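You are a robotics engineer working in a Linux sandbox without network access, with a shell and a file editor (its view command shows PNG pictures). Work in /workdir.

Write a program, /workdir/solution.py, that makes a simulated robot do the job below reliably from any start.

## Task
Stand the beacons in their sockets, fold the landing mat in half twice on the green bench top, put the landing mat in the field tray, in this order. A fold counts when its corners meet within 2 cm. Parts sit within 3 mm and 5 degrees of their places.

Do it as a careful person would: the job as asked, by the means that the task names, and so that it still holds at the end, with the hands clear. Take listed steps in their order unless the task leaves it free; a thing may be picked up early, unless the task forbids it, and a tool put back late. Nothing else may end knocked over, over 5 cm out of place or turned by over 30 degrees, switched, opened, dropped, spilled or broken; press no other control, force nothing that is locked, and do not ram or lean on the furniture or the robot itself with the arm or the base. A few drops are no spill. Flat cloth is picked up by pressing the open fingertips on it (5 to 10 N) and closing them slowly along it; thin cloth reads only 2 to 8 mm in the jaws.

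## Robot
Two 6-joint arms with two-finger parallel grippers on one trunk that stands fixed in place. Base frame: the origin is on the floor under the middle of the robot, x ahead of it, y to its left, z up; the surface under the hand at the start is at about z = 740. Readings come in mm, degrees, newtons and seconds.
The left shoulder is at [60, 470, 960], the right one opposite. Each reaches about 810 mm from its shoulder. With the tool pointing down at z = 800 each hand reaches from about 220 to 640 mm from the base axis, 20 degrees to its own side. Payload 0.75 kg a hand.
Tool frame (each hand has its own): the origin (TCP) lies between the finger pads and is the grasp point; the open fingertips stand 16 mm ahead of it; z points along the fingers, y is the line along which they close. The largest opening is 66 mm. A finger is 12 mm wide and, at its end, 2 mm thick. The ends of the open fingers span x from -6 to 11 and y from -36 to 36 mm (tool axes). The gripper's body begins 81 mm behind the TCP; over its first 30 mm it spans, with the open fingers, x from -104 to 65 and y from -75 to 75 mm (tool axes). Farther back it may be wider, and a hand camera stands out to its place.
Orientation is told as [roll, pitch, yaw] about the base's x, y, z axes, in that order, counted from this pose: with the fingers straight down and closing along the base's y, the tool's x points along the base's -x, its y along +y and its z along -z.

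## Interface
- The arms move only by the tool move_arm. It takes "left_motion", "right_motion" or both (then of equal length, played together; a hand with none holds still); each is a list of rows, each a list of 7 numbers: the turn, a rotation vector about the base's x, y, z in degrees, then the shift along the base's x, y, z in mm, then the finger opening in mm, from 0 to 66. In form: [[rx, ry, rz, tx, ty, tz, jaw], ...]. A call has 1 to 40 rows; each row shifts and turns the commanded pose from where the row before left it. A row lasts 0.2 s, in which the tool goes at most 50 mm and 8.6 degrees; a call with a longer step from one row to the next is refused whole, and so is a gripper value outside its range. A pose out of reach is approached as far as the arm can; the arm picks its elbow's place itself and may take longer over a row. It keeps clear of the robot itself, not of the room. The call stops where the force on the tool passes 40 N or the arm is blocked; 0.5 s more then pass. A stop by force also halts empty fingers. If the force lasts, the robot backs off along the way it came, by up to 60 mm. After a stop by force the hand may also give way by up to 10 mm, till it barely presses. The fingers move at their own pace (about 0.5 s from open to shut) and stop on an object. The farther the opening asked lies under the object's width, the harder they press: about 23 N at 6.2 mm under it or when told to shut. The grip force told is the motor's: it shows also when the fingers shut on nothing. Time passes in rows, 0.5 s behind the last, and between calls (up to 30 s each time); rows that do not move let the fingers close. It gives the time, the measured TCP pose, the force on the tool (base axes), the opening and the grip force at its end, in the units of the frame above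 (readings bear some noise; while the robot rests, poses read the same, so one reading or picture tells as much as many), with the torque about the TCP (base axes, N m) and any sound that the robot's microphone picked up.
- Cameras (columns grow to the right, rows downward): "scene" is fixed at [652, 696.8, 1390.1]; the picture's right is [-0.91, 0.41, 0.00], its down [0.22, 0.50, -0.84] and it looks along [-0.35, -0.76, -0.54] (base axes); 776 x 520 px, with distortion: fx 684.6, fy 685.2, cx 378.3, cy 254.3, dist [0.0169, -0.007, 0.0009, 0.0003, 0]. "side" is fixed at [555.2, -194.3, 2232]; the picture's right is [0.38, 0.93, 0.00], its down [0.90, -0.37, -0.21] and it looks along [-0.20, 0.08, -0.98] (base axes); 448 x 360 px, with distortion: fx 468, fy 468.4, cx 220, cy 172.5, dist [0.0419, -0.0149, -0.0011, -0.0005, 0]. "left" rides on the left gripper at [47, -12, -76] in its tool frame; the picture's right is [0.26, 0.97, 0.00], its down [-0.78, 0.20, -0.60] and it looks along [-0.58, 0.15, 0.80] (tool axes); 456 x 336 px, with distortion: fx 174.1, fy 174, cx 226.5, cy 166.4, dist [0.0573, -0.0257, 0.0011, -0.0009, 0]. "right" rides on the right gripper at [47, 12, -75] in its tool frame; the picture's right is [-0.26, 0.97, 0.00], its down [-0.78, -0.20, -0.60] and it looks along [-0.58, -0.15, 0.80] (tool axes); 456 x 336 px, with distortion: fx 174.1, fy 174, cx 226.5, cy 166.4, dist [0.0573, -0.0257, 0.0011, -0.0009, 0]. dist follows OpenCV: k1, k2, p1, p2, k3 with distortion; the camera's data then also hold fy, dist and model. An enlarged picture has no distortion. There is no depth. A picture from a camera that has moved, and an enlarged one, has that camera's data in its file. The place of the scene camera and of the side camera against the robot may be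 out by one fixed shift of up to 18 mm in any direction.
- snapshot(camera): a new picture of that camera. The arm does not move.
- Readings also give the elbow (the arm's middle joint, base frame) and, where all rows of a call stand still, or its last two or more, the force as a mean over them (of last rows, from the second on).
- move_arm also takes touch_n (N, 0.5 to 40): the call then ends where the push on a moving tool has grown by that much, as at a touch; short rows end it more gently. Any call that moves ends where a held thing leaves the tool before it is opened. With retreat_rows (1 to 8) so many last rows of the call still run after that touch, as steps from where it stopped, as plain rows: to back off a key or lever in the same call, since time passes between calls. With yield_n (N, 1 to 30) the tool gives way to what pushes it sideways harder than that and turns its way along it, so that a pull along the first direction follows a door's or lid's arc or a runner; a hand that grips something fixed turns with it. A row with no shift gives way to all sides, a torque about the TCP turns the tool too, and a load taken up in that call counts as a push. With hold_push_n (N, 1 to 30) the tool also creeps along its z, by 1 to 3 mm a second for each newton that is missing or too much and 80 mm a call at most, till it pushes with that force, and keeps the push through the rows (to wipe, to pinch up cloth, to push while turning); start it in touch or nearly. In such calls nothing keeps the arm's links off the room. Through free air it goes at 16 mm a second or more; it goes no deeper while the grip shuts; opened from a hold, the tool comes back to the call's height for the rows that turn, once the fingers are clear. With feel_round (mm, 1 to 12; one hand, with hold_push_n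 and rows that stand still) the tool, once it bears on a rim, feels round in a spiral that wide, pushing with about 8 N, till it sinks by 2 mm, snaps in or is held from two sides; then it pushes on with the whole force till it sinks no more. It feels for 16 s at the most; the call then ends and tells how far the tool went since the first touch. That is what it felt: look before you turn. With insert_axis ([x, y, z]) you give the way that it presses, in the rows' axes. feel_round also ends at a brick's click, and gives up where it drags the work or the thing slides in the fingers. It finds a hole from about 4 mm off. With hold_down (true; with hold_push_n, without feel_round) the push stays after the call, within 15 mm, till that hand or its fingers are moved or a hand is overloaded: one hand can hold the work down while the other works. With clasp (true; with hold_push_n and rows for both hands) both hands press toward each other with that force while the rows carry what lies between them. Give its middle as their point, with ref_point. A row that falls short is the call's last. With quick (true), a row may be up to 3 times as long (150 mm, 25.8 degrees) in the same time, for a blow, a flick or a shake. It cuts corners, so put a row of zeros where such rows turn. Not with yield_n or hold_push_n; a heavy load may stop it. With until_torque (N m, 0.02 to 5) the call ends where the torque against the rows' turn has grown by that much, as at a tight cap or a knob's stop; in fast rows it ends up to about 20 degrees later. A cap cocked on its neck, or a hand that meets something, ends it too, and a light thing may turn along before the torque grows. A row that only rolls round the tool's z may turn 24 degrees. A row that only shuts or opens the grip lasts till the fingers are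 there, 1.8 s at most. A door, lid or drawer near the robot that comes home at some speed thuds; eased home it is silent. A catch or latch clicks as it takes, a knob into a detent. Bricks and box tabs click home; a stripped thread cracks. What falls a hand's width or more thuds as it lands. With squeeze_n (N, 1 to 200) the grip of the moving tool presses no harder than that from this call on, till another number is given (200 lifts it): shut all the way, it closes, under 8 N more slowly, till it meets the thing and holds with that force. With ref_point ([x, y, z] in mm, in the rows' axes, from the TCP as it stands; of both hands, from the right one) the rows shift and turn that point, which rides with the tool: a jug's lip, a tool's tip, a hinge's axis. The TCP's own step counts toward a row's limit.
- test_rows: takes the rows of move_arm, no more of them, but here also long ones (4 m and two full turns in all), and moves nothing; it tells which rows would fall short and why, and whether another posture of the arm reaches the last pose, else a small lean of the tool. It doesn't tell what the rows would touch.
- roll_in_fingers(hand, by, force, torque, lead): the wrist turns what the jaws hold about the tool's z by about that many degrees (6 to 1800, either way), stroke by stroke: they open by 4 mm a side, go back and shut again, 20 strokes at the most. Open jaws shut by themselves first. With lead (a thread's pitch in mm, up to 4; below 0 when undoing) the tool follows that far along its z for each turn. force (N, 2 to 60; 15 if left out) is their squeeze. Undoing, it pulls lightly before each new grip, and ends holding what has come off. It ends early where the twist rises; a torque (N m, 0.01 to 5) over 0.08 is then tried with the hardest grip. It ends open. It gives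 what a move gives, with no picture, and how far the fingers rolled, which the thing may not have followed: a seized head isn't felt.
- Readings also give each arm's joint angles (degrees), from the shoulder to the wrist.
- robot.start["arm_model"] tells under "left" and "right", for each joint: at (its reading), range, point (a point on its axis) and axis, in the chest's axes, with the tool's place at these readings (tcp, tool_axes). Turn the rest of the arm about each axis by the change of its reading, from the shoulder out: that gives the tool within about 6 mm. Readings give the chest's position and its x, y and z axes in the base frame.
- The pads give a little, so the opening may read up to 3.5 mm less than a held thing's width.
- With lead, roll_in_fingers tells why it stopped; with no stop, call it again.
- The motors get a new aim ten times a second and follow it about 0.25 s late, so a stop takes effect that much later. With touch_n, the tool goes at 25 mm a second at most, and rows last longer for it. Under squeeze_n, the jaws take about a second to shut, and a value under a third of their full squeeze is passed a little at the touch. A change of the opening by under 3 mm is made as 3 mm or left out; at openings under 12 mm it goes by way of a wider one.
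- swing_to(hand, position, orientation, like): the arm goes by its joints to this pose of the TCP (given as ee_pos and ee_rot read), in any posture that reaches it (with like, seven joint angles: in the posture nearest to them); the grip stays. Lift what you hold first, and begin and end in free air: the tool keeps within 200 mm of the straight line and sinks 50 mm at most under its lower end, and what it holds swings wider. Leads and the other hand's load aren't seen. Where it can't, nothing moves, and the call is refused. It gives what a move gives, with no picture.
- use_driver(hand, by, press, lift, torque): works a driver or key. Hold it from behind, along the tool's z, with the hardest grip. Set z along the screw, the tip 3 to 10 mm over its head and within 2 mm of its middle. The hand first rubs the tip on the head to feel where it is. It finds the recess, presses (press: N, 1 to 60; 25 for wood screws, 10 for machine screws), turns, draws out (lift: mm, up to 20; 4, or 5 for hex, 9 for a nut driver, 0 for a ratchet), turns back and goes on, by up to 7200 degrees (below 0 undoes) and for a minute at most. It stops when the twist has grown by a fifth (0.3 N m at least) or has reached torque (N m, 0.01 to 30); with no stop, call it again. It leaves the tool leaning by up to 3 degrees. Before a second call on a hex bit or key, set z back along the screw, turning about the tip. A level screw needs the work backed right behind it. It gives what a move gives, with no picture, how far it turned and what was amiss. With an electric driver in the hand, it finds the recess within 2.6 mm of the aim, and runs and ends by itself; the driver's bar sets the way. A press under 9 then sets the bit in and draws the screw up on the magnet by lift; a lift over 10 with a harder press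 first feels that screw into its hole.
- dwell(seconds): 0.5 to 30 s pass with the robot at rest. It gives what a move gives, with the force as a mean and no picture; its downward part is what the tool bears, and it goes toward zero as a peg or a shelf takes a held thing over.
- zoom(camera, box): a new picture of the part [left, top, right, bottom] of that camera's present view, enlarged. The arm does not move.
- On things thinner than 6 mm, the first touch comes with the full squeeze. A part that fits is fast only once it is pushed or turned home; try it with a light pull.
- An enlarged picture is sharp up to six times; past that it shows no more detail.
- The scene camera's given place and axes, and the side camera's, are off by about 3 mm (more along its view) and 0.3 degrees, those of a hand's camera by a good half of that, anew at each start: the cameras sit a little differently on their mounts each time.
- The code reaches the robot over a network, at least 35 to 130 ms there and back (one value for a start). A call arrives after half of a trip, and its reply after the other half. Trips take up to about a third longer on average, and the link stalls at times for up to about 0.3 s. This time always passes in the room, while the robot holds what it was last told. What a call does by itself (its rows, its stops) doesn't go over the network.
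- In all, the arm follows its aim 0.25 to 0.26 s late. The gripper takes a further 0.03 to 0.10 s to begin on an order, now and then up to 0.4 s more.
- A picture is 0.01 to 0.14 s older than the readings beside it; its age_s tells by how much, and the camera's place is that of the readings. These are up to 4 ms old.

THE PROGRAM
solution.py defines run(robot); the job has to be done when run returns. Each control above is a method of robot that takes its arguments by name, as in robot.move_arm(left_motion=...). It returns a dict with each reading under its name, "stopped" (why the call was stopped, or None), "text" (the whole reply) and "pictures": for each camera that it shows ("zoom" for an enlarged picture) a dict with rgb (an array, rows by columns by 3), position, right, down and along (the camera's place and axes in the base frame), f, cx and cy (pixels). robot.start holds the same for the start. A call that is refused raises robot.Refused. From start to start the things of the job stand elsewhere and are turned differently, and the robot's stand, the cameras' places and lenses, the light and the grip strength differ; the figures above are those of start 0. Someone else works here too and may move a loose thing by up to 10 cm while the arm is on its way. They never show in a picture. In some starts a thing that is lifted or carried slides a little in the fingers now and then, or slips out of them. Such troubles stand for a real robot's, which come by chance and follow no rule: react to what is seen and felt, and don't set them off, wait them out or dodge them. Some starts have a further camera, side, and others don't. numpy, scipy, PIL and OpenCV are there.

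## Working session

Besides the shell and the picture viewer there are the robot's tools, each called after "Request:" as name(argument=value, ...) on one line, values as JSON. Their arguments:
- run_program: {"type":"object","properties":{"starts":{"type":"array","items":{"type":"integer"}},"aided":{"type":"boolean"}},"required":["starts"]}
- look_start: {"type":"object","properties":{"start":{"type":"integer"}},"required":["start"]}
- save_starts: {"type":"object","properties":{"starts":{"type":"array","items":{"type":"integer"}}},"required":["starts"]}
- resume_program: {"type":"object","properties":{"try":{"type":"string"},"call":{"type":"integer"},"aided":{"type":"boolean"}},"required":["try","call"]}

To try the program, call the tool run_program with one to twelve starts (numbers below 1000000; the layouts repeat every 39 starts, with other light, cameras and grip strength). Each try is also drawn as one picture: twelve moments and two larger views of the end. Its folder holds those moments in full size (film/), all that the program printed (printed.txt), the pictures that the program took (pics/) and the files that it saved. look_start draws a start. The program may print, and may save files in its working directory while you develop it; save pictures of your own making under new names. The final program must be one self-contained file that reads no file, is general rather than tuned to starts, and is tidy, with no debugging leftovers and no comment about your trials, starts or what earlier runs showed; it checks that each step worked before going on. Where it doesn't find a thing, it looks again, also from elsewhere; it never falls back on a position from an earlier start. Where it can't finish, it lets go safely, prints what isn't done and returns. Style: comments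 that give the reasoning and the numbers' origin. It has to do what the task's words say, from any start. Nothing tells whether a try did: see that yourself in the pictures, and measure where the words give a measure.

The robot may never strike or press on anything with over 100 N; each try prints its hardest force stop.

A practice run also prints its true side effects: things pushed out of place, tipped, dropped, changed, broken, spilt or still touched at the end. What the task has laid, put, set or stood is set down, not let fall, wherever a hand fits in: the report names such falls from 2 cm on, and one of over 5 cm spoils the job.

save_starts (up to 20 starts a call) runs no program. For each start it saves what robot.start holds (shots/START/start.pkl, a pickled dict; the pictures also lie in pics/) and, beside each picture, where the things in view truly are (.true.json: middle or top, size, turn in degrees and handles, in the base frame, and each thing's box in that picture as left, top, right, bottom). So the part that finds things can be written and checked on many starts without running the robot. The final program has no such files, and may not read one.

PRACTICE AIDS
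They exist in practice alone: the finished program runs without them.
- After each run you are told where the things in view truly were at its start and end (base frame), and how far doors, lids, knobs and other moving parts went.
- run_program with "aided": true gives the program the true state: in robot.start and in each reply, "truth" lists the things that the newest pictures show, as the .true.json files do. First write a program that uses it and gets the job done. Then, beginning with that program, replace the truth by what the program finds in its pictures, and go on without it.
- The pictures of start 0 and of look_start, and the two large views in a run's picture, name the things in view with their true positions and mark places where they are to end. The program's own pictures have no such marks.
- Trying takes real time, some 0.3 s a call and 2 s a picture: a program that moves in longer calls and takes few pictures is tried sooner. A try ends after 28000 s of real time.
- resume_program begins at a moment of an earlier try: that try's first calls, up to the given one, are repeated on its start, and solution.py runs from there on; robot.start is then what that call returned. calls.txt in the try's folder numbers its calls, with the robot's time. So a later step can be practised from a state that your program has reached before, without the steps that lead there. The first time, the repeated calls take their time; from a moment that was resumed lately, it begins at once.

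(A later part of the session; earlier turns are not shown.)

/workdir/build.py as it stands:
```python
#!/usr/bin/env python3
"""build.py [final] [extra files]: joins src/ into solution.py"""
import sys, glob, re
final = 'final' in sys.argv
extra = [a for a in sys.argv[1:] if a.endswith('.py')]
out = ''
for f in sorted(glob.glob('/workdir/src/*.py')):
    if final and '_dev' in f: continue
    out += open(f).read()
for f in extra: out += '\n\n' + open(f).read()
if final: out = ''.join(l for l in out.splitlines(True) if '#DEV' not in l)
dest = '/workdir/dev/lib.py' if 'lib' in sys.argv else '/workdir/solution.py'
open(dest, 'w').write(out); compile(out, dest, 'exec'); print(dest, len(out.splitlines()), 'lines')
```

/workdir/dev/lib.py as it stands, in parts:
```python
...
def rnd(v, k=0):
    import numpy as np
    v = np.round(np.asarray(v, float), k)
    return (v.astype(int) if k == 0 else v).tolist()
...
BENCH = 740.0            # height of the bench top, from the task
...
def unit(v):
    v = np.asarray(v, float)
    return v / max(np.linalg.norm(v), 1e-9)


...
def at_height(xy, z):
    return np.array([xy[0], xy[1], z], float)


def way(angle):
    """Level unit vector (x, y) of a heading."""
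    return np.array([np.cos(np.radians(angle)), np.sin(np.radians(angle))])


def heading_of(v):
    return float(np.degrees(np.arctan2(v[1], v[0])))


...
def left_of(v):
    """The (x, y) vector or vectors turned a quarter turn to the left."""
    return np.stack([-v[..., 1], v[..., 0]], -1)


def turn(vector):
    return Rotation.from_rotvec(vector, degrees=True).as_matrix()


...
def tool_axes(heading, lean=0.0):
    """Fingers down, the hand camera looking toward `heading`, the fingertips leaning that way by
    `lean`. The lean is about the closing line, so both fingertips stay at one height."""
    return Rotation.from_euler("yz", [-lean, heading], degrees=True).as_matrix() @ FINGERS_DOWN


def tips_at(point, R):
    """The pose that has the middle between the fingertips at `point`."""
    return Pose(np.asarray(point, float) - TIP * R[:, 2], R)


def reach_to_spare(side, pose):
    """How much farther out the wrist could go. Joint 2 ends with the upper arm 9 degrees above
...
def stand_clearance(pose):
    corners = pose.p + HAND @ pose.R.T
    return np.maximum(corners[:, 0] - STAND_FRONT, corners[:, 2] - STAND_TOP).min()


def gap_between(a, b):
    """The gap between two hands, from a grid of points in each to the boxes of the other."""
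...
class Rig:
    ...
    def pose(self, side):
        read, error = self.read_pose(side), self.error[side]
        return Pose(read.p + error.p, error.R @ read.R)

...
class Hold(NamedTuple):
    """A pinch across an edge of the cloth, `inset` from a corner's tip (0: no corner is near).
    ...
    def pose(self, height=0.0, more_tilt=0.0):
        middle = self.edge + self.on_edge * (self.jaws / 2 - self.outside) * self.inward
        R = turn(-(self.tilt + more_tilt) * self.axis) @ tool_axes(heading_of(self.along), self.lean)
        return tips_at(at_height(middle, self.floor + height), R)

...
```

```bash
cd /workdir && sed -n '/def fold_once/,$p' dev/old_60_036.py
```

```text
    def fold_once(self):
        holds = self.take_near_edge()
        span = MAT - sum(hold.inset for hold in holds.values())
        far = self.spread(span - 3)
        targets = {side: (far[side], np.array([1.0, out])) for side, out in OUTWARD.items()}
        tabs = {"left": holds["left"].inset - 4, "right": holds["right"].inset - 4}

        def along():
            return unit(targets["left"][0] - targets["right"][0])

        def over(back, height):
            extra = max(0.0, norm(targets["left"][0] - targets["right"][0]) - sum(tabs.values()) - span) / 2
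            return {side: reaching(side, at_height(targets[side][0] - out * (tabs[side] + extra) * along()
                                                   + (back - DEV['ahead'][side]) * left_of(along()), BENCH + height),
                                   tool_axes(heading_of(-out * along()))) for side, out in OUTWARD.items()}

        self.fold_over(targets, MAT - holds["left"].bite, over)
        self.lower(over, 11, 9)
        self.wipe(10, at_height(-36 * left_of(along()), 0))

    def end_holds(self, strip):
        """The strip is only 180 mm wide. The right hand stands on its open corner; the left leans
        in from the robot's side to the crease, as far as it takes to clear the right."""
        corners = sorted((c.tip for c in strip.corners()), key=lambda p: p[1])
        (crease, pair), far_end = sorted(corners[:2], key=lambda p: p[0]), corners[2:]
        lengthwise = unit(sum(far_end) - crease - pair)
        across = -left_of(lengthwise)

        def holds(left, right):
            return {"left": Hold(crease + 15 * across, across, lengthwise, 0.0, left, DEV['jaws2'], outside=3.0),
                    "right": Hold(pair, across, lengthwise, -15.0, right, DEV['jaws2'], outside=3.0)}

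        def margin(holds):
            poses = {side: hold.pose() for side, hold in holds.items()}
            return min(gap_between(*poses.values()) - 10, stand_clearance(poses["left"]),
                       *(reach_to_spare(*item) + 5 for item in poses.items()), 16)

        holds = max((holds(left, right) for right in range(0, -21, -4) for left in range(16, 43, 2)), key=margin)
        say('F2 holds', rnd([h.edge for h in holds.values()]), [h.lean for h in holds.values()], 'gap', rnd(gap_between(holds["left"].pose(), holds["right"].pose())), 'spare', rnd([reach_to_spare(s, holds[s].pose()) for s in SIDES]), 'stand', rnd(stand_clearance(holds['left'].pose())))  #DEV
        return holds

    def fold_again(self, strip):
        """The right hand cannot reach the strip's left end, so the strip is first drawn to the right."""
        rig = self.rig
        holds = self.end_holds(strip)
        rig.go({side: hold.pose(130).shifted([0, 110 * OUTWARD[side], 0]) for side, hold in holds.items()}, step=48.0)
        DEV['down'] = True  #DEV
        holds = self.pincher.take(holds)
        DEV['down'] = False; brief(rig, 'EASED', 'right')  #DEV
        hold, grip = holds["right"], rig.tips("right")[:2]
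        width = (grip - rig.tips("left")[:2]) @ hold.along
        offsets = {"left": -0.985 * width * hold.along, "right": 0.0}

        def both(point, height, tilt=0.0):
            tilts = {"left": 0.0, "right": tilt}
            return {side: reaching(side, at_height(point + offsets[side], BENCH + height),
                                   turn(-tilts[side] * hold.axis) @ tool_axes(heading_of(hold.along), holds[side].lean),
                                   sideways=True) for side in SIDES}

        drawn = grip - (grip[1] + 165) * hold.inward
        self.move([both((grip + drawn) / 2, 55), both(drawn, 100)], step=20.0)
        dev_state(rig, 'DRAWN', hands=['right'])  #DEV
        targets = {"right": (drawn + 235 * hold.inward - hold.inset * hold.along, hold.inward + hold.along)}

        def over(back, height):
            return both(targets["right"][0] + (hold.inset + 7) * hold.along - back * hold.inward, height,
                        DEV['tilt'] * np.clip(1.2 - back / 160, 0, 1))

        self.fold_over(targets, MAT - 8 - hold.bite, over)
        self.lower(over, -4, DEV['low2'])
        self.wipe(DEV['open2'], at_height(-DEV['wipe2'][0] * hold.inward, DEV['wipe2'][1]))

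    def squeeze(self, tip, inward, by, floor=BENCH, sides=SIDES):
        """With the outer finger on a corner that stands out, close the fingers by `by`."""
        rig, jaws = self.rig, float(np.clip(by + 12, 46, 62))
        options = [(side, Hold(tip + jaws / 2 * inward, sense * left_of(inward), inward, 0.0, jaws=jaws, floor=floor, on_edge=False).within_reach(side))
                   for side in sides for sense in (1, -1) if sense * left_of(inward) @ unit(tip - SHOULDER[side][:2]) > -0.3]
        side, hold = min(options, key=lambda o: abs(o[1].lean) + 20 * max(0, 18 - reach_to_spare(o[0], o[1].pose())))
        self.pincher.level(self.pincher.come_down({side: hold}))
        brief(rig, 'DOWN %s %s %.0f' % (side, rnd(inward, 2), jaws), side)  #DEV
        rest = max(jaws - by, 12.0)
        rig.play({side: [(np.zeros(3), np.zeros(3), jaw) for jaw in (*np.arange(jaws - 4, rest + 2, -4), rest, rest, rest)]},
                 hold_push_n=PUSH, insert_axis=DOWN)
        brief(rig, 'SHUT %.0f' % rig.opening(side), side)  #DEV
        rig.rise([side], 70, 20.0)
        self.room.forget_mat()

    # ---- into the tray

    def stow(self, packet, outward):
        """Taken by its last crease, the packet trails with its layers in place."""
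        rig, room = self.rig, self.room
        corners = sorted((c.tip for c in packet.corners()), key=lambda p: p @ outward)
        near, far = sorted(corners[:2], key=lambda p: -p @ left_of(outward))
        along = way(heading_of(outward) - 90 + np.clip(wrap(heading_of(far - near) - heading_of(outward) + 90), -25, 25))
        inward = left_of(along)
        depth = (np.mean(corners[2:], 0) - (near + far) / 2) @ inward
        room.look_at_tray()
        self.pincher.take({"right": Hold((near + far) / 2, along, inward, 0.0, jaws=32.0, tilt=0.0, outside=6.0).within_reach("right")}, level=False)
        tray, start = room.tray, rig.tips("right")[:2] - room.tray.middle
        start = np.array([start @ tray.ahead, start @ left_of(tray.ahead)])
        end = np.array([np.clip(start[0], -20, 20), -(depth / 2 + 5)])

        def at(left, height):
            ahead = np.interp(left, (end[1], start[1]), (end[0], start[0]))
            return {"right": tips_at(at_height(tray.middle + ahead * tray.ahead + left * left_of(tray.ahead), BENCH + height),
                                     tool_axes(heading_of(tray.ahead)))}

        dev_state(rig, 'SPINE'); report('S0=')  #DEV
        rig.rise(["right"], 16)
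        over = DEV['over']
        for number, point in enumerate(((215, 16), (150, over), (90, over), (20, over - 8), (end[1] + 10, 24))):
            self.move([at(*point)], step=15.0)
            if number in (0, 2, 3): c = rig.tips('right')[:2] + [0, 70]; dev_state(rig, 'W%d' % number, c - 150, c + 150); report('W%d=' % number)  #DEV
        rig.settle(at(end[1], 14), within=3, degrees=2)
        rig.set_jaws({"right": 20})
        rig.rise(["right"], 90, 20.0)
```

```bash
cd /workdir && cp src/60_fold.py dev/old_60_037.py
for s in 1 3 7 11 16 24; do echo == $s; grep -E "^(VAR|LAID |HANG1|HALF|AIM|BEFORE|F1|FOLD1|PINCH|frame)" runs/037_start$s/log.txt | head -18 | cut -c1-230; done; sed -n '/def spread/,/def fold_once/p' dev/old_60_036.py
```

```text
== 1
VAR rev 28 30
frame [-3, -4] [-1, -5]
PINCH [('left', 1.5, 21.2, 14, [322, 207, 759]), ('right', 1.5, 20.8, 13, [352, -98, 754])]
LAID [[294, 127, 130], [289, -229, 133], [555, -229, 0], [555, 106, 0]] tips [[290, 118, 124], [291, -218, 130]] far 334 open 0.73
HANG1 [[240, 118, 380], [233, -226, 367], [273, -215, 52], [252, 112, 59]] tips [[235, 111, 372], [235, -210, 362]] far 327 open 0.11
HALF [[509, 125, 159], [501, -227, 157], [319, -214, 4], [311, 105, 3]] tips [[504, 115, 153], [503, -218, 154]] far 318 open 0.56
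AIM left True [311, 108] nearest true [3, -3]
AIM right True [307, -218] nearest true [16, 0]
AIM left True [312, 109] nearest true [1, -4]
AIM right True [304, -217] nearest true [16, -2]
AIM left True [314, 110] nearest true [0, -4]
AIM right True [301, -214] nearest true [19, -5]
BEFORE [[321, 103, 14], [306, -214, 12], [316, -220, 0], [305, 107, 7]] tips [[317, 95, 7], [306, -201, 8]] far 327 open 0.42
F1 [[316, 112, 10], [311, -222, 7], [316, -222, 0], [309, 111, 11]] tips [[241, 617, 311], [239, -619, 302]] far 332 open 0.43
FOLD1 err [7, 1, -1] [-5, 0, 7] open 0.43
PINCH [('right', 1.8, 20.7, 1, [443, -49, 758])]
PINCH [('left', 1.8, 14.1, 5, [332, -53, 756])]
== 3
VAR rev 48 30
frame [-2, -7] [-4, -3]
PINCH [('left', 1.1, 19.9, 18, [275, 204, 759]), ('right', 1.6, 20.6, 14, [356, -97, 760])]
LAID [[292, 126, 110], [285, -213, 141], [562, -218, 1], [551, 128, 0]] tips [[287, 115, 121], [290, -212, 126]] far 346 open 0.76
HANG1 [[244, 125, 363], [228, -210, 381], [256, -213, 50], [251, 129, 60]] tips [[237, 111, 372], [235, -210, 366]] far 342 open 0.08
HALF [[507, 121, 140], [500, -218, 168], [266, -215, 11], [278, 121, 0]] tips [[502, 112, 152], [502, -214, 153]] far 336 open 0.63
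AIM left True [290, 122] nearest true [-10, -2]
AIM right True [264, -217] nearest true [5, 1]
AIM left True [284, 120] nearest true [-4, -1]
AIM right True [267, -219] nearest true [1, 3]
AIM left True [283, 121] nearest true [-4, -2]
AIM right True [268, -219] nearest true [-1, 3]
BEFORE [[294, 116, 2], [267, -208, 22], [259, -217, 2], [279, 120, 0]] tips [[286, 103, 8], [271, -206, 7]] far 337 open 0.47
F1 [[293, 118, 4], [251, -210, 14], [260, -216, 1], [279, 120, 0]] tips [[239, 617, 311], [240, -615, 299]] far 336 open 0.47
FOLD1 err [14, -2, 4] [-9, 6, 13] open 0.47
PINCH [('right', 1.8, 19.6, -5, [399, -59, 757])]
PINCH [('left', 2.2, 20.2, 5, [298, -49, 758])]
== 7
VAR rev 28 36
frame [-3, -2] [4, 2]
PINCH [('left', 1.6, 20.2, 15, [326, 284, 760]), ('right', 1.6, 20.2, 16, [331, -14, 762])]
LAID [[292, 126, 128], [288, -237, 130], [546, -231, 0], [542, 114, 0]] tips [[289, 116, 125], [288, -215, 128]] far 344 open 0.73
HANG1 [[238, 121, 375], [238, -230, 365], [266, -220, 66], [264, 109, 66]] tips [[234, 111, 371], [236, -210, 364]] far 328 open 0.11
HALF [[505, 124, 156], [504, -238, 157], [322, -212, 3], [368, 106, 8]] tips [[503, 113, 153], [502, -216, 155]] far 321 open 0.5
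AIM left True [359, 106] nearest true [11, 3]
AIM right True [313, -212] nearest true [0, -6]
AIM left True [356, 104] nearest true [14, 5]
AIM right True [301, -212] nearest true [0, -6]
AIM left True [366, 109] nearest true [4, 1]
AIM right True [300, -215] nearest true [-1, -4]
BEFORE [[368, 103, 13], [302, -223, 9], [279, -222, 0], [364, 112, 2]] tips [[365, 94, 8], [306, -202, 6]] far 344 open 0.42
F1 [[365, 114, 7], [299, -224, 0], [279, -223, 0], [365, 112, 3]] tips [[240, 618, 316], [237, -617, 304]] far 345 open 0.43
FOLD1 err [-1, 2, 4] [20, -1, 0] open 0.43
PINCH [('right', 2.1, 20.6, 2, [447, -58, 761])]
PINCH [('left', 1.6, 20.2, 7, [340, -75, 756])]
== 11
VAR rev 48 36
frame [-1, 0] [5, -1]
PINCH [('left', 1.5, 19.4, 15, [307, 279, 760]), ('right', 1.7, 19.2, 16, [288, -26, 759])]
LAID [[287, 122, 126], [293, -225, 144], [561, -223, 2], [550, 121, 0]] tips [[288, 116, 118], [293, -217, 131]] far 345 open 0.74
HANG1 [[233, 117, 381], [235, -221, 376], [265, -210, 52], [259, 123, 65]] tips [[235, 110, 373], [233, -209, 362]] far 333 open 0.12
HALF [[503, 122, 157], [501, -224, 167], [310, -230, 3], [289, 99, 0]] tips [[503, 116, 150], [502, -216, 156]] far 330 open 0.59
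AIM left True [300, 97] nearest true [-9, -6]
AIM right True [286, -223] nearest true [3, -5]
AIM left True [297, 96] nearest true [-6, -4]
AIM right True [285, -224] nearest true [2, -4]
AIM left True [296, 97] nearest true [-5, -5]
AIM right True [285, -224] nearest true [2, -4]
BEFORE [[300, 91, 14], [286, -215, 18], [278, -227, 4], [290, 97, 0]] tips [[298, 83, 5], [288, -209, 7]] far 325 open 0.44
F1 [[291, 97, 10], [281, -216, 19], [277, -227, 3], [292, 100, 0]] tips [[237, 614, 310], [241, -618, 303]] far 328 open 0.44
FOLD1 err [-1, -3, 10] [4, 12, 16] open 0.44
PINCH [('right', 1.9, 19.6, 1, [413, -52, 757])]
PINCH [('left', 0.0, 25.0, 6, [314, -63, 757])]
PINCH [('left', 1.7, 19.5, -1, [308, -62, 759])]
== 16
VAR rev 28 24
frame [-5, -7] [-2, -3]
PINCH [('left', 1.8, 20.0, 18, [275, 282, 759]), ('right', 1.8, 20.2, 12, [337, -14, 759])]
LAID [[535, 121, 333], [542, -228, 327], [587, -201, 18], [535, 121, 19]] tips [[540, 112, 326], [538, -211, 328]] far 325 open 0.09
HANG1 [[233, 118, 385], [243, -232, 378], [281, -212, 72], [214, 116, 72]] tips [[233, 114, 374], [237, -213, 375]] far 334 open 0.08
HALF [[504, 122, 164], [506, -232, 154], [337, -197, 24], [288, 132, 1]] tips [[505, 116, 153], [502, -215, 152]] far 333 open 0.6
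AIM left True [303, 138] nearest true [4, -2]
AIM right True [308, -170] nearest true [31, -25]
AIM left True [294, 139] nearest true [3, 0]
AIM right True [307, -169] nearest true [30, -26]
AIM left True [288, 145] nearest true [1, -1]
AIM right True [311, -174] nearest true [19, -21]
BEFORE [[291, 135, 18], [318, -180, 9], [325, -196, 20], [283, 146, 0]] tips [[291, 129, 5], [312, -163, 7]] far 344 open 0.39
F1 [[289, 141, 13], [305, -182, 5], [326, -197, 20], [283, 146, 0]] tips [[242, 616, 307], [241, -618, 308]] far 346 open 0.41
FOLD1 err [6, -5, 13] [-21, 15, -15] open 0.41
PINCH [('right', 1.8, 20.0, 3, [418, -20, 762])]
PINCH [('left', 1.8, 19.6, 5, [322, -21, 758])]
PINCH [('right', 1.8, 19.7, 2, [363, -130, 755])]
== 24
VAR rev 48 24
frame [0, -3] [1, -3]
PINCH [('left', 1.8, 19.9, 14, [361, 262, 758]), ('right', 1.8, 20.2, 14, [282, -38, 759])]
LAID [[290, 125, 130], [294, -231, 132], [543, -235, 0], [548, 118, 0]] tips [[292, 120, 121], [292, -218, 129]] far 352 open 0.73
HANG1 [[233, 116, 380], [236, -226, 368], [269, -222, 63], [244, 122, 62]] tips [[235, 110, 372], [235, -212, 364]] far 344 open 0.12
HALF [[506, 124, 161], [504, -231, 157], [297, -230, 7], [294, 108, 0]] tips [[504, 117, 153], [501, -215, 155]] far 338 open 0.59
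AIM left True [302, 110] nearest true [-6, -3]
AIM right True [286, -226] nearest true [14, -6]
AIM left True [304, 110] nearest true [-4, -4]
AIM right True [282, -229] nearest true [7, -5]
AIM left True [303, 109] nearest true [-2, -3]
AIM right True [285, -230] nearest true [4, -4]
BEFORE [[306, 102, 15], [289, -227, 9], [280, -233, 4], [298, 106, 0]] tips [[305, 95, 6], [288, -216, 6]] far 339 open 0.45
F1 [[303, 107, 10], [282, -231, 3], [280, -234, 3], [299, 106, 0]] tips [[238, 616, 311], [239, -616, 301]] far 340 open 0.45
FOLD1 err [4, 1, 10] [2, 3, 0] open 0.45
PINCH [('right', 1.8, 20.4, 3, [420, -57, 760])]
PINCH [('left', 2.1, 19.5, 6, [316, -64, 756])]
    def spread(self, span):
        """Hang the mat up, far out, and draw it toward the robot so that it lands edge first.
        Returns its far corners."""
        rig = self.rig

        def both(x, height, slack=0.0):
            return {side: reaching(side, np.array([x, MIDLINE + out * (span - slack) / 2, BENCH + height]),
                                   tool_axes(-90 * out)) for side, out in OUTWARD.items()}

        self.move([{side: rig.pose(side).shifted([30, 0, 130]) for side in SIDES}], step=30.0)
        self.move([both(420, 300, 20), both(490, 375, 10), both(590, 365)], step=30.0)
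        rig.hold_still(SIDES, 5)
        self.move([both(487, 285), both(390, 220), both(262, 105)], step=25.0)
        dev_state(rig, 'LAID', (350, -160), (600, 340))  #DEV
        far = {}
        for side, out in OUTWARD.items():
            guess = np.array([FAR_EDGE + 30, MIDLINE + out * (MAT / 2 - 5)])
            tips = (corner_near(rig.fixed_view(name, box(guess - 120, guess + 120)), guess, np.array([1.0, out]), 90)
                    for name in rig.fixed)
            far[side] = next((tip for tip in tips if tip is not None), guess)
        draw = {side: np.array([np.clip(FAR_EDGE + 9 * out - 3 - far[side][0], -65, 0), 0.0]) for side, out in OUTWARD.items()}
        say('FAR', rnd(list(far.values())), 'draw', rnd(list(draw.values())))  #DEV
        self.move([{side: rig.pose(side).shifted(at_height(draw[side], 0)) for side in SIDES}], step=20.0)
        return {side: far[side] + draw[side] for side in SIDES}

    # ---- folding

    def fold_over(self, targets, length, over):
        """Bring the held edge over the far one, `length` of cloth away, along an arc about the
        crease that is to form. `targets` are the far corners, each with its way out, for the hands
        that look for them; `over(back, height)` gives both poses that far short of the targets."""
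        rig = self.rig

        def arc(angle):
            forward, height = (length / 2 - 14) * way(angle)
            return length / 2 - forward, height

        for points, radius in (((arc(100), arc(80)), 70), ((arc(50),), 45), (((36, 58),), 22)):
            self.move([over(*point) for point in points], step=22.0)
            for side, (guess, outward) in targets.items():
                tip = corner_near(rig.hand_view(side)[0], guess, outward, radius)
                targets[side] = guess if tip is None else tip, outward
                say('AIM', side, tip is not None, rnd(targets[side][0]), 'nearest true', rnd(min(own()[:, :2] - targets[side][0], key=norm)))  #DEV

    def lower(self, over, back, height):
        self.move([over(back + 6, 30)], step=18.0)
        self.move([over(back, height + 5)])
        self.rig.settle(over(back, height), within=2.5, degrees=2, tries=2)
        self.check(SIDES)
        dev_state(self.rig, 'BEFORE', hands=['right']); say('  off', rnd([self.rig.pose(s).p - over(back, height)[s].p for s in SIDES]))  #DEV

    def wipe(self, jaws, shift):
        """Let go and brush the pleat over, so that it is not left to chance which way it falls."""
        rig = self.rig
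        rig.set_jaws(dict.fromkeys(SIDES, jaws))
        goals = {side: rig.pose(side).shifted(shift) for side in SIDES}
        if rig.go(goals, step=9.0):
            for side in SIDES:
                rig.go({side: goals[side]}, step=9.0)
        dev_state(rig, 'WIPED', hands=['right'])  #DEV
        rig.rise(SIDES, 90, 20.0)

    def fold_once(self):
```

```bash
cd /workdir && grep -n -B6 "^LAID " runs/037_start16/log.txt | cut -c1-330; grep -n -A14 "^PINCH \[('left'.*'right'" runs/037_start1/log.txt | cut -c1-200
```

```text
508- 296 t=280 l [303.8,278.0,902.0] [0.8,-0.6,-75.2] F[-1,-1,-5] o1.8 g20 | r [369.2,-7.5,905.5] [-1.1,-0.3,106.3] F[-2,-2,-3] o1.8 g20   
509- 297 t=284 l [585.5,117.5,1118.6] [38.1,-23.9,-100.3] F[-12,7,-5] o1.6 g19 | r [581.8,-211.8,1138.8] [-30.4,-15.1,95.2] F[-12,-5,-8] o1.8 g20   
510- 298 t=286 l [586.6,117.3,1118.8] [38.3,-24.0,-100.3] F[-10,6,-4] o1.6 g20 | r [582.9,-211.5,1139.3] [-30.6,-15.1,95.2] F[-12,-5,-7] o1.8 g20   
511-  TEXT 17 rows: left joints allow a turn about the tool's z of: [120.0, -220.0] / right joints allow a turn about the tool's z of: [230.0, -110.0] / stops so far: 1, the hardest at 40 N / stopped in row 5 (left hand): the force on the tool passed its limit at 40 N (the readings are from after the stop); the commanded pose is
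512- 299 t=287 l [533.8,116.4,1080.2] [23.4,-15.8,-93.6] F[-1,0,0] o1.6 g20 | r [534.2,-212.9,1083.5] [-14.7,-6.9,91.0] F[-6,-3,-4] o1.8 g20  stopped in row 5 (left hand): the force on the tool passed its limit at 40 N (the readings are from after the  
513-  TRUE mat [[539, 126, 1073], [546, -222, 1067], [591, -195, 758], [539, 126, 759]] top 1083.0 open 0.09
514:LAID [[535, 121, 333], [542, -228, 327], [587, -201, 18], [535, 121, 19]] tips [[540, 112, 326], [538, -211, 328]] far 325 open 0.09
249:PINCH [('left', 1.5, 21.2, 14, [322, 207, 759]), ('right', 1.5, 20.8, 13, [352, -98, 754])]
250- 157 t=147 l [353.3,204.4,902.3] [0.5,-0.4,-81.5] F[1,0,-5] o1.5 g21 | r [382.8,-92.5,896.1] [-0.1,-0.1,107.7] F[0,0,-4] o1.5 g21   
251- 158 t=151 l [583.8,119.3,1126.8] [39.5,-23.7,-99.2] F[-10,5,-3] o1.5 g21 | r [585.1,-213.8,1135.3] [-30.6,-11.9,92.0] F[-8,-4,-4] o1.5 g21   
252- 159 t=152 l [584.6,119.0,1126.0] [39.5,-23.7,-99.2] F[-11,6,-5] o1.5 g21 | r [586.1,-213.5,1135.9] [-30.8,-12.0,92.1] F[-7,-2,-2] o1.5 g20   
253- 160 t=157 l [289.4,117.8,879.7] [0.5,1.6,-89.7] F[6,-8,-2] o1.5 g21 | r [290.8,-218.0,886.0] [0.7,-0.5,90.3] F[5,6,-1] o1.5 g21   
254-  TRUE mat [[296, 131, 870], [292, -225, 873], [558, -225, 740], [557, 110, 740]] top 881.0 open 0.73
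255-LAID [[294, 127, 130], [289, -229, 133], [555, -229, 0], [555, 106, 0]] tips [[290, 118, 124], [291, -218, 130]] far 334 open 0.73
256- 162 t=160 l [235.5,111.0,1125.8] [0.4,-0.9,-90.0] F[-2,5,-5] o1.5 g21 | r [234.6,-210.5,1117.2] [-0.2,0.1,90.2] F[0,-1,-5] o1.5 g21   
257- 163 t=162 l [234.5,111.0,1127.7] [0.4,-1.0,-90.1] F[-2,5,-5] o1.5 g21 | r [234.8,-210.2,1118.5] [-0.2,0.1,90.3] F[1,-1,-4] o1.5 g21   
258-  TRUE mat [[242, 122, 1120], [236, -222, 1107], [276, -211, 792], [254, 116, 799]] top 1120.0 open 0.11
259-HANG1 [[240, 118, 380], [233, -226, 367], [273, -215, 52], [252, 112, 59]] tips [[235, 111, 372], [235, -210, 362]] far 327 open 0.11
260- 165 t=165 l [503.1,116.1,908.8] [2.8,-2.8,-90.1] F[-12,8,-1] o1.5 g21 | r [502.5,-218.5,909.9] [-0.1,-0.8,89.7] F[-9,-6,0] o1.5 g21   
261-  TRUE mat [[510, 129, 899], [504, -223, 897], [321, -210, 744], [313, 109, 744]] top 905.0 open 0.56
262-  TRUE mat [[511, 129, 899], [504, -223, 897], [322, -210, 744], [313, 109, 743]] top 905.0 open 0.56
263-HALF [[509, 125, 159], [501, -227, 157], [319, -214, 4], [311, 105, 3]] tips [[504, 115, 153], [503, -218, 154]] far 318 open 0.56
```

```bash
cd /workdir && ls runs/037_start1/*.pkl runs/037_start7/*.pkl | head -20; cat dev/kv.py; python3 dev/kv.py 3 420 0 runs/037_start{1,3,7,11,16,24}/k*_F1.pkl
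```

```text
runs/037_start1/k01_LAID.pkl
runs/037_start1/k02_HANG1.pkl
runs/037_start1/k03_HALF.pkl
runs/037_start1/k04_BEFORE.pkl
runs/037_start1/k05_F1.pkl
runs/037_start1/k06_RIDGE.pkl
runs/037_start1/k07_BOTH.pkl
runs/037_start1/k08_HANG2.pkl
runs/037_start1/k09_LAID2.pkl
runs/037_start1/k10_F2.pkl
runs/037_start7/k01_LAID.pkl
runs/037_start7/k02_HANG1.pkl
runs/037_start7/k03_HALF.pkl
runs/037_start7/k04_BEFORE.pkl
runs/037_start7/k05_F1.pkl
runs/037_start7/k06_RIDGE.pkl
runs/037_start7/k07_BOTH.pkl
runs/037_start7/k08_HANG2.pkl
runs/037_start7/k09_LAID2.pkl
runs/037_start7/k10_F2.pkl
#!/usr/bin/env python3
"""kv.py ncols width view_index pkl... -> view/a.png (view_index may be a comma list; pN = plan of view N)"""
import sys, pickle, cv2, numpy as np, os
exec(open('/workdir/dev/lib.py').read())
def load(f):
    d = pickle.load(open(f, 'rb')); vs = []
    for w in d['views']:
        v = View.__new__(View); v.__dict__.update(w); vs.append(v)
    d['views'] = vs; return d
if __name__ == '__main__':
    nc, w, idx = int(sys.argv[1]), int(sys.argv[2]), sys.argv[3].split(','); ims = []
    for f in sys.argv[4:]:
        d = load(f)
        for i in idx:
            if i[0] == 'p':
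                v = d['views'][int(i[1:])]; o = d['own'][:, :2]; c = (o.min(0) + o.max(0)) / 2; h = np.array([max(130, np.ptp(o[:, 0]) / 2 + 50), max(130, np.ptp(o[:, 1]) / 2 + 40)])
                if 'fold1' in f: c[0] += 70
                if 'fold2' in f or 'gath' in f or 'end' in f: c += [60, -60]
                P = Plan([v], c - h, c + h); im = np.clip(P.rgb, 0, 255).astype(np.uint8)
                for k, p in enumerate(o): cv2.circle(im, tuple(int(x) for x in p - P.low), 2, [(0, 0, 255), (0, 255, 255), (255, 0, 255), (255, 255, 0)][k], -1)
                im = np.ascontiguousarray(im.transpose(1, 0, 2)[::-1, ::-1])
            else: im = d['views'][int(i)].rgb
            im = cv2.resize(im[..., ::-1], (w, int(im.shape[0] * w / im.shape[1])), interpolation=cv2.INTER_AREA if w < im.shape[1] else cv2.INTER_CUBIC)
            cv2.putText(im, f.split('/')[-2].split('start')[-1] + ' ' + os.path.basename(f)[:-4], (3, 14), 0, 0.45, (0, 255, 255), 1); ims.append(im)
    H = max(i.shape[0] for i in ims); ims = [np.pad(i, ((0, H - i.shape[0]), (0, 0), (0, 0))) for i in ims]
    while len(ims) % nc: ims.append(np.zeros_like(ims[0]))
    cv2.imwrite('/workdir/view/a.png', np.vstack([np.hstack(ims[r:r + nc]) for r in range(0, len(ims), nc)]))
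```

View /workdir/view/a.png

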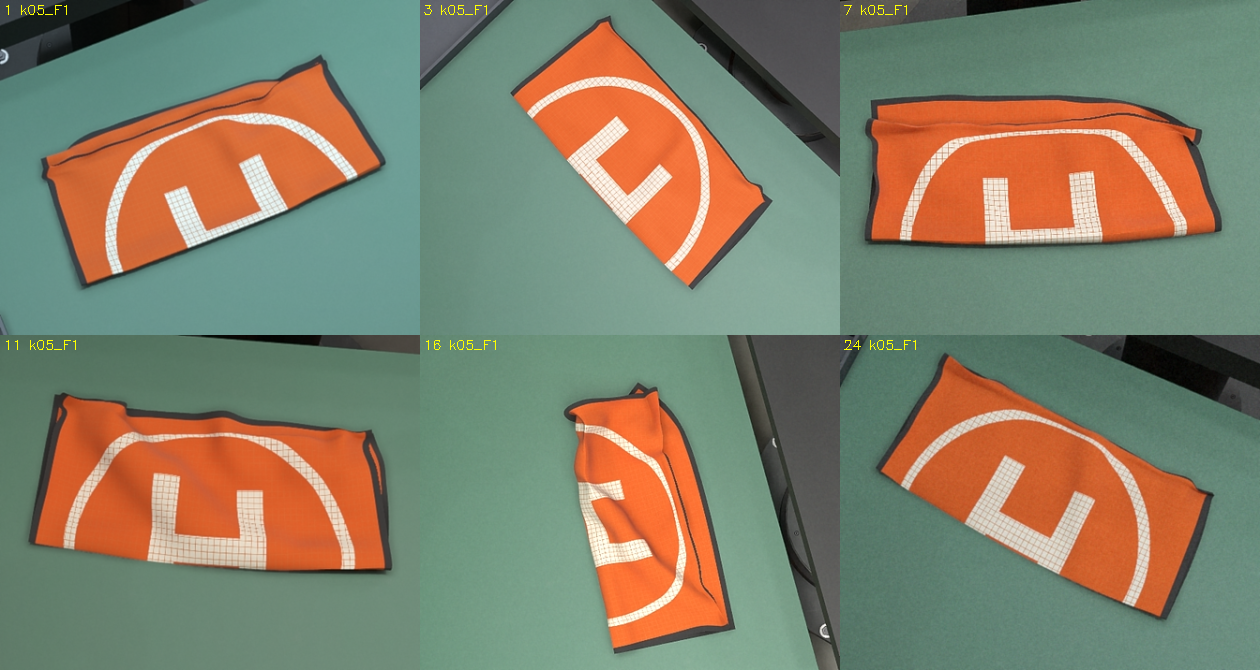

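```bash
cd /workdir && ./build.py lib >/dev/null; cat > /tmp/g1.py <<'E'
exec(open('/workdir/dev/lib.py').read())
P=np.array([315.,-100]); W=155
def peel(al,th,pull,R0=140):
    f=way(al); n=-left_of(f); R=R0+pull
    q=P+R*(np.cos(np.radians(al))*f+np.sin(np.radians(al))*np.cos(np.radians(th))*n)
    return at_height(q,BENCH+R*np.sin(np.radians(al))*np.sin(np.radians(th)))
for far,hd in (('end',0),('loop',90)):
  for al,th,pull in ((35,95,8),(50,90,8),(35,110,22),(50,100,22),(25,90,8)):
    T=peel(al,th,pull); e=unit(T[:2]-P); best=None
    for h in (0,10,20):
      for lam in range(16,45,4):
        hold=Hold(P+20*e,way(h),left_of(way(h)),0.,lam,40.,6.,on_edge=False)
        Ls=[hold.pose(z) for z in (0,30,60)]
        for back in (0,10,20,30):
          for side in (-20,-10,0,10,20,30):
            Rr=tips_at(T,turn([0,back,0])@turn([side,0,0])@tool_axes(hd))
            sp=min(reach_to_spare('right',Rr),reach_to_spare('left',Ls[0])); st=min(stand_clearance(L) for L in Ls)
            if sp<5 or st<0: continue
            g=[gap_between(L,Rr) for L in Ls]
            m=min(min(g)-10,st,sp,15)-0.1*lam-0.05*abs(side)-0.05*back+0.1*h
            if best is None or m>best[0]: best=(round(m),h,lam,back,side,rnd(g),rnd(st),rnd(reach_to_spare('right',Rr)),rnd(reach_to_spare('left',Ls[0])))
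    print(far,(al,th,pull),rnd(T-[*P,BENCH]),rnd(heading_of(e)),best)
E
python3 /tmp/g1.py
```

```text
end (35, 95, 8) [95, 76, 85] 38 None
end (50, 90, 8) [61, 73, 113] 50 None
end (35, 110, 22) [90, 102, 87] 48 None
end (50, 100, 22) [50, 94, 122] 62 None
end (25, 90, 8) [122, 57, 63] 25 None
loop (35, 95, 8) [95, 76, 85] 38 None
loop (50, 90, 8) [61, 73, 113] 50 None
loop (35, 110, 22) [90, 102, 87] 48 None
loop (50, 100, 22) [50, 94, 122] 62 None
loop (25, 90, 8) [122, 57, 63] 25 None
```

```bash
cd /workdir && cat > /tmp/g2.py <<'E'
exec(open('/workdir/dev/lib.py').read())
for y in (-100,-80,-60):
  P=np.array([315.,y])
  for h in (-30,0,10,20):
    out=[]
    for lam in range(16,45,4):
        hold=Hold(P+20*way(45),way(h),left_of(way(h)),0.,lam,40.,6.,on_edge=False)
        out.append((lam,rnd(reach_to_spare('left',hold.pose())),rnd(min(stand_clearance(hold.pose(z)) for z in (0,30,60)))))
    print(y,h,out)
E
python3 /tmp/g2.py; grep -h "F2 holds" runs/036_start*/log.txt runs/030_start*/log.txt | head -24
```

```text
-100 -30 [(16, 13, 53), (20, 23, 46), (24, 32, 39), (28, 40, 32), (32, 47, 26), (36, 53, 21), (40, 58, 15), (44, 61, 11)]
-100 0 [(16, -18, 61), (20, -14, 54), (24, -11, 49), (28, -8, 43), (32, -6, 39), (36, -4, 35), (40, -4, 31), (44, -4, 28)]
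-100 10 [(16, -29, 58), (20, -27, 52), (24, -26, 46), (28, -25, 41), (32, -25, 36), (36, -26, 32), (40, -27, 28), (44, -29, 25)]
-100 20 [(16, -40, 59), (20, -40, 53), (24, -41, 47), (28, -43, 42), (32, -44, 37), (36, -47, 33), (40, -50, 27), (44, -53, 21)]
-80 -30 [(16, 31, 53), (20, 41, 46), (24, 50, 39), (28, 58, 32), (32, 65, 26), (36, 71, 21), (40, 75, 15), (44, 78, 11)]
-80 0 [(16, 0, 61), (20, 4, 54), (24, 8, 49), (28, 11, 43), (32, 13, 39), (36, 14, 35), (40, 14, 31), (44, 14, 28)]
-80 10 [(16, -11, 58), (20, -9, 52), (24, -7, 46), (28, -7, 41), (32, -7, 36), (36, -7, 32), (40, -9, 28), (44, -11, 25)]
-80 20 [(16, -21, 59), (20, -22, 53), (24, -23, 47), (28, -24, 42), (32, -26, 37), (36, -28, 33), (40, -31, 27), (44, -35, 21)]
-60 -30 [(16, 49, 53), (20, 59, 46), (24, 68, 39), (28, 76, 32), (32, 83, 26), (36, 88, 21), (40, 92, 15), (44, 94, 11)]
-60 0 [(16, 18, 61), (20, 23, 54), (24, 26, 49), (28, 29, 43), (32, 31, 39), (36, 32, 35), (40, 32, 31), (44, 32, 28)]
-60 10 [(16, 7, 58), (20, 10, 52), (24, 11, 46), (28, 12, 41), (32, 12, 36), (36, 11, 32), (40, 10, 28), (44, 8, 25)]
-60 20 [(16, -3, 59), (20, -3, 53), (24, -4, 47), (28, -5, 42), (32, -7, 37), (36, -10, 33), (40, -13, 27), (44, -17, 21)]
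F2 holds [[345, -110], [486, -108]] [38, 0] gap 58 spare [-3, 31] stand 47
F2 holds [[331, -110], [463, -104]] [38, 0] gap 50 spare [3, 44] stand 34
F2 holds [[341, -116], [471, -107]] [38, 0] gap 49 spare [-11, 41] stand 42
F2 holds [[364, -150], [484, -137]] [36, 0] gap 36 spare [-56, 51] stand 64
F2 holds [[328, -105], [457, -116]] [30, 0] gap 30 spare [13, 56] stand 39
F2 holds [[334, -102], [467, -105]] [38, 0] gap 51 spare [11, 42] stand 37
F2 holds [[331, -112], [457, -118]] [42, 0] gap 54 spare [10, 57] stand 31
F2 holds [[338, -107], [470, -108]] [40, 0] gap 55 spare [6, 42] stand 40
F2 holds [[318, -89], [459, -96]] [26, 0] gap 30 spare [29, 41] stand 34
F2 holds [[336, -110], [485, -123]] [40, 0] gap 70 spare [3, 40] stand 38
F2 holds [[329, -106], [456, -111]] [30, 0] gap 28 spare [12, 53] stand 40
F2 holds [[338, -109], [467, -115]] [40, 0] gap 52 spare [4, 48] stand 40
F2 holds [[322, -108], [454, -106]] [36, 0] gap 45 spare [7, 49] stand 26
F2 holds [[294, -113], [430, -113]] [22, -8] gap 27 spare [9, 48] stand 16
F2 holds [[276, -95], [401, -98]] [16, -16] gap 17 spare [23, 35] stand 5
F2 holds [[291, -111], [422, -96]] [20, -12] gap 26 spare [6, 30] stand 13
F2 holds [[307, -86], [437, -103]] [30, 0] gap 29 spare [28, 62] stand 18
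F2 holds [[303, -107], [436, -107]] [30, 0] gap 32 spare [9, 66] stand 14
F2 holds [[274, -101], [407, -110]] [16, -12] gap 18 spare [17, 55] stand 5
F2 holds [[329, -108], [463, -95]] [36, 0] gap 48 spare [7, 35] stand 33
F2 holds [[264, -94], [401, -95]] [16, 0] gap 5 spare [24, 80] stand -5
F2 holds [[299, -116], [429, -103]] [30, 0] gap 31 spare [-6, 68] stand 6
F2 holds [[311, -108], [443, -99]] [36, 0] gap 46 spare [7, 55] stand 15
```

```bash
cd /workdir && cat > /tmp/g1.py <<'E'
exec(open('/workdir/dev/lib.py').read())
def peel(P,al,th,pull,R0=140):
    f=way(al); n=-left_of(f); R=R0+pull
    q=P+R*(np.cos(np.radians(al))*f+np.sin(np.radians(al))*np.cos(np.radians(th))*n)
    return at_height(q,BENCH+R*np.sin(np.radians(al))*np.sin(np.radians(th)))
for P in (np.array([315.,-60]),np.array([315.,-45])):
 for far,hd in (('end',0),('loop',90)):
  for al,th,pull in ((35,95,8),(50,90,8),(35,110,22),(25,90,8)):
    T=peel(P,al,th,pull); e=unit(T[:2]-P); best=None
    for h in (0,10,20):
      for lam in range(16,45,4):
        hold=Hold(P+20*e,way(h),left_of(way(h)),0.,lam,40.,6.,on_edge=False)
        Ls=[hold.pose(z) for z in (0,60)]
        for back in (-10,0,10,20,30):
          for side in (0,10,20,30,40):
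            Rr=tips_at(T,turn([0,back,0])@turn([side,0,0])@tool_axes(hd))
            sp=min(reach_to_spare('right',Rr),reach_to_spare('left',Ls[0])); st=min(stand_clearance(L) for L in Ls)
            if sp<5 or st<0: continue
            g=[gap_between(L,Rr) for L in Ls]
            m=min(min(g)-10,st,sp,15)-0.1*lam-0.05*abs(side)-0.05*back+0.1*h
            if best is None or m>best[0]: best=(round(m),'h',h,'lam',lam,'back',back,'side',side,rnd(g),rnd(st),rnd(reach_to_spare('right',Rr)),rnd(reach_to_spare('left',Ls[0])))
    print(P,far,(al,th,pull),rnd(T-[*P,BENCH]),rnd(heading_of(e)),best)
E
python3 /tmp/g1.py
```

```text
[315. -60.] end (35, 95, 8) [95, 76, 85] 38 (8, 'h', 0, 'lam', 44, 'back', 20, 'side', 30, [29, 41], 30, 42, 30)
[315. -60.] end (50, 90, 8) [61, 73, 113] 50 (-2, 'h', 10, 'lam', 44, 'back', 30, 'side', 20, [49, 14], 24, 17, 9)
[315. -60.] end (35, 110, 22) [90, 102, 87] 48 (8, 'h', 0, 'lam', 44, 'back', 20, 'side', 30, [29, 39], 27, 27, 32)
[315. -60.] end (25, 90, 8) [122, 57, 63] 25 (10, 'h', 0, 'lam', 44, 'back', 0, 'side', 10, [30, 42], 32, 31, 26)
[315. -60.] loop (35, 95, 8) [95, 76, 85] 38 (8, 'h', 0, 'lam', 44, 'back', 20, 'side', 30, [41, 31], 30, 42, 30)
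[315. -60.] loop (50, 90, 8) [61, 73, 113] 50 (7, 'h', 0, 'lam', 44, 'back', 30, 'side', 20, [49, 24], 27, 17, 33)
[315. -60.] loop (35, 110, 22) [90, 102, 87] 48 (8, 'h', 0, 'lam', 44, 'back', 20, 'side', 30, [39, 29], 27, 27, 32)
[315. -60.] loop (25, 90, 8) [122, 57, 63] 25 (10, 'h', 0, 'lam', 40, 'back', 10, 'side', 20, [29, 33], 35, 33, 26)
[315. -45.] end (35, 95, 8) [95, 76, 85] 38 (9, 'h', 10, 'lam', 44, 'back', 20, 'side', 30, [29, 37], 26, 31, 19)
[315. -45.] end (50, 90, 8) [61, 73, 113] 50 (-2, 'h', 10, 'lam', 44, 'back', 30, 'side', 20, [49, 14], 24, 6, 22)
[315. -45.] end (35, 110, 22) [90, 102, 87] 48 (9, 'h', 10, 'lam', 44, 'back', 20, 'side', 30, [31, 38], 24, 16, 22)
[315. -45.] end (25, 90, 8) [122, 57, 63] 25 (11, 'h', 10, 'lam', 44, 'back', 0, 'side', 10, [30, 42], 29, 20, 15)
[315. -45.] loop (35, 95, 8) [95, 76, 85] 38 (9, 'h', 10, 'lam', 44, 'back', 20, 'side', 30, [39, 27], 26, 31, 19)
[315. -45.] loop (50, 90, 8) [61, 73, 113] 50 (1, 'h', 10, 'lam', 40, 'back', 30, 'side', 20, [38, 16], 27, 6, 25)
[315. -45.] loop (35, 110, 22) [90, 102, 87] 48 (9, 'h', 10, 'lam', 44, 'back', 20, 'side', 30, [41, 29], 24, 16, 22)
[315. -45.] loop (25, 90, 8) [122, 57, 63] 25 (10, 'h', 10, 'lam', 44, 'back', 10, 'side', 20, [35, 37], 29, 22, 15)
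```

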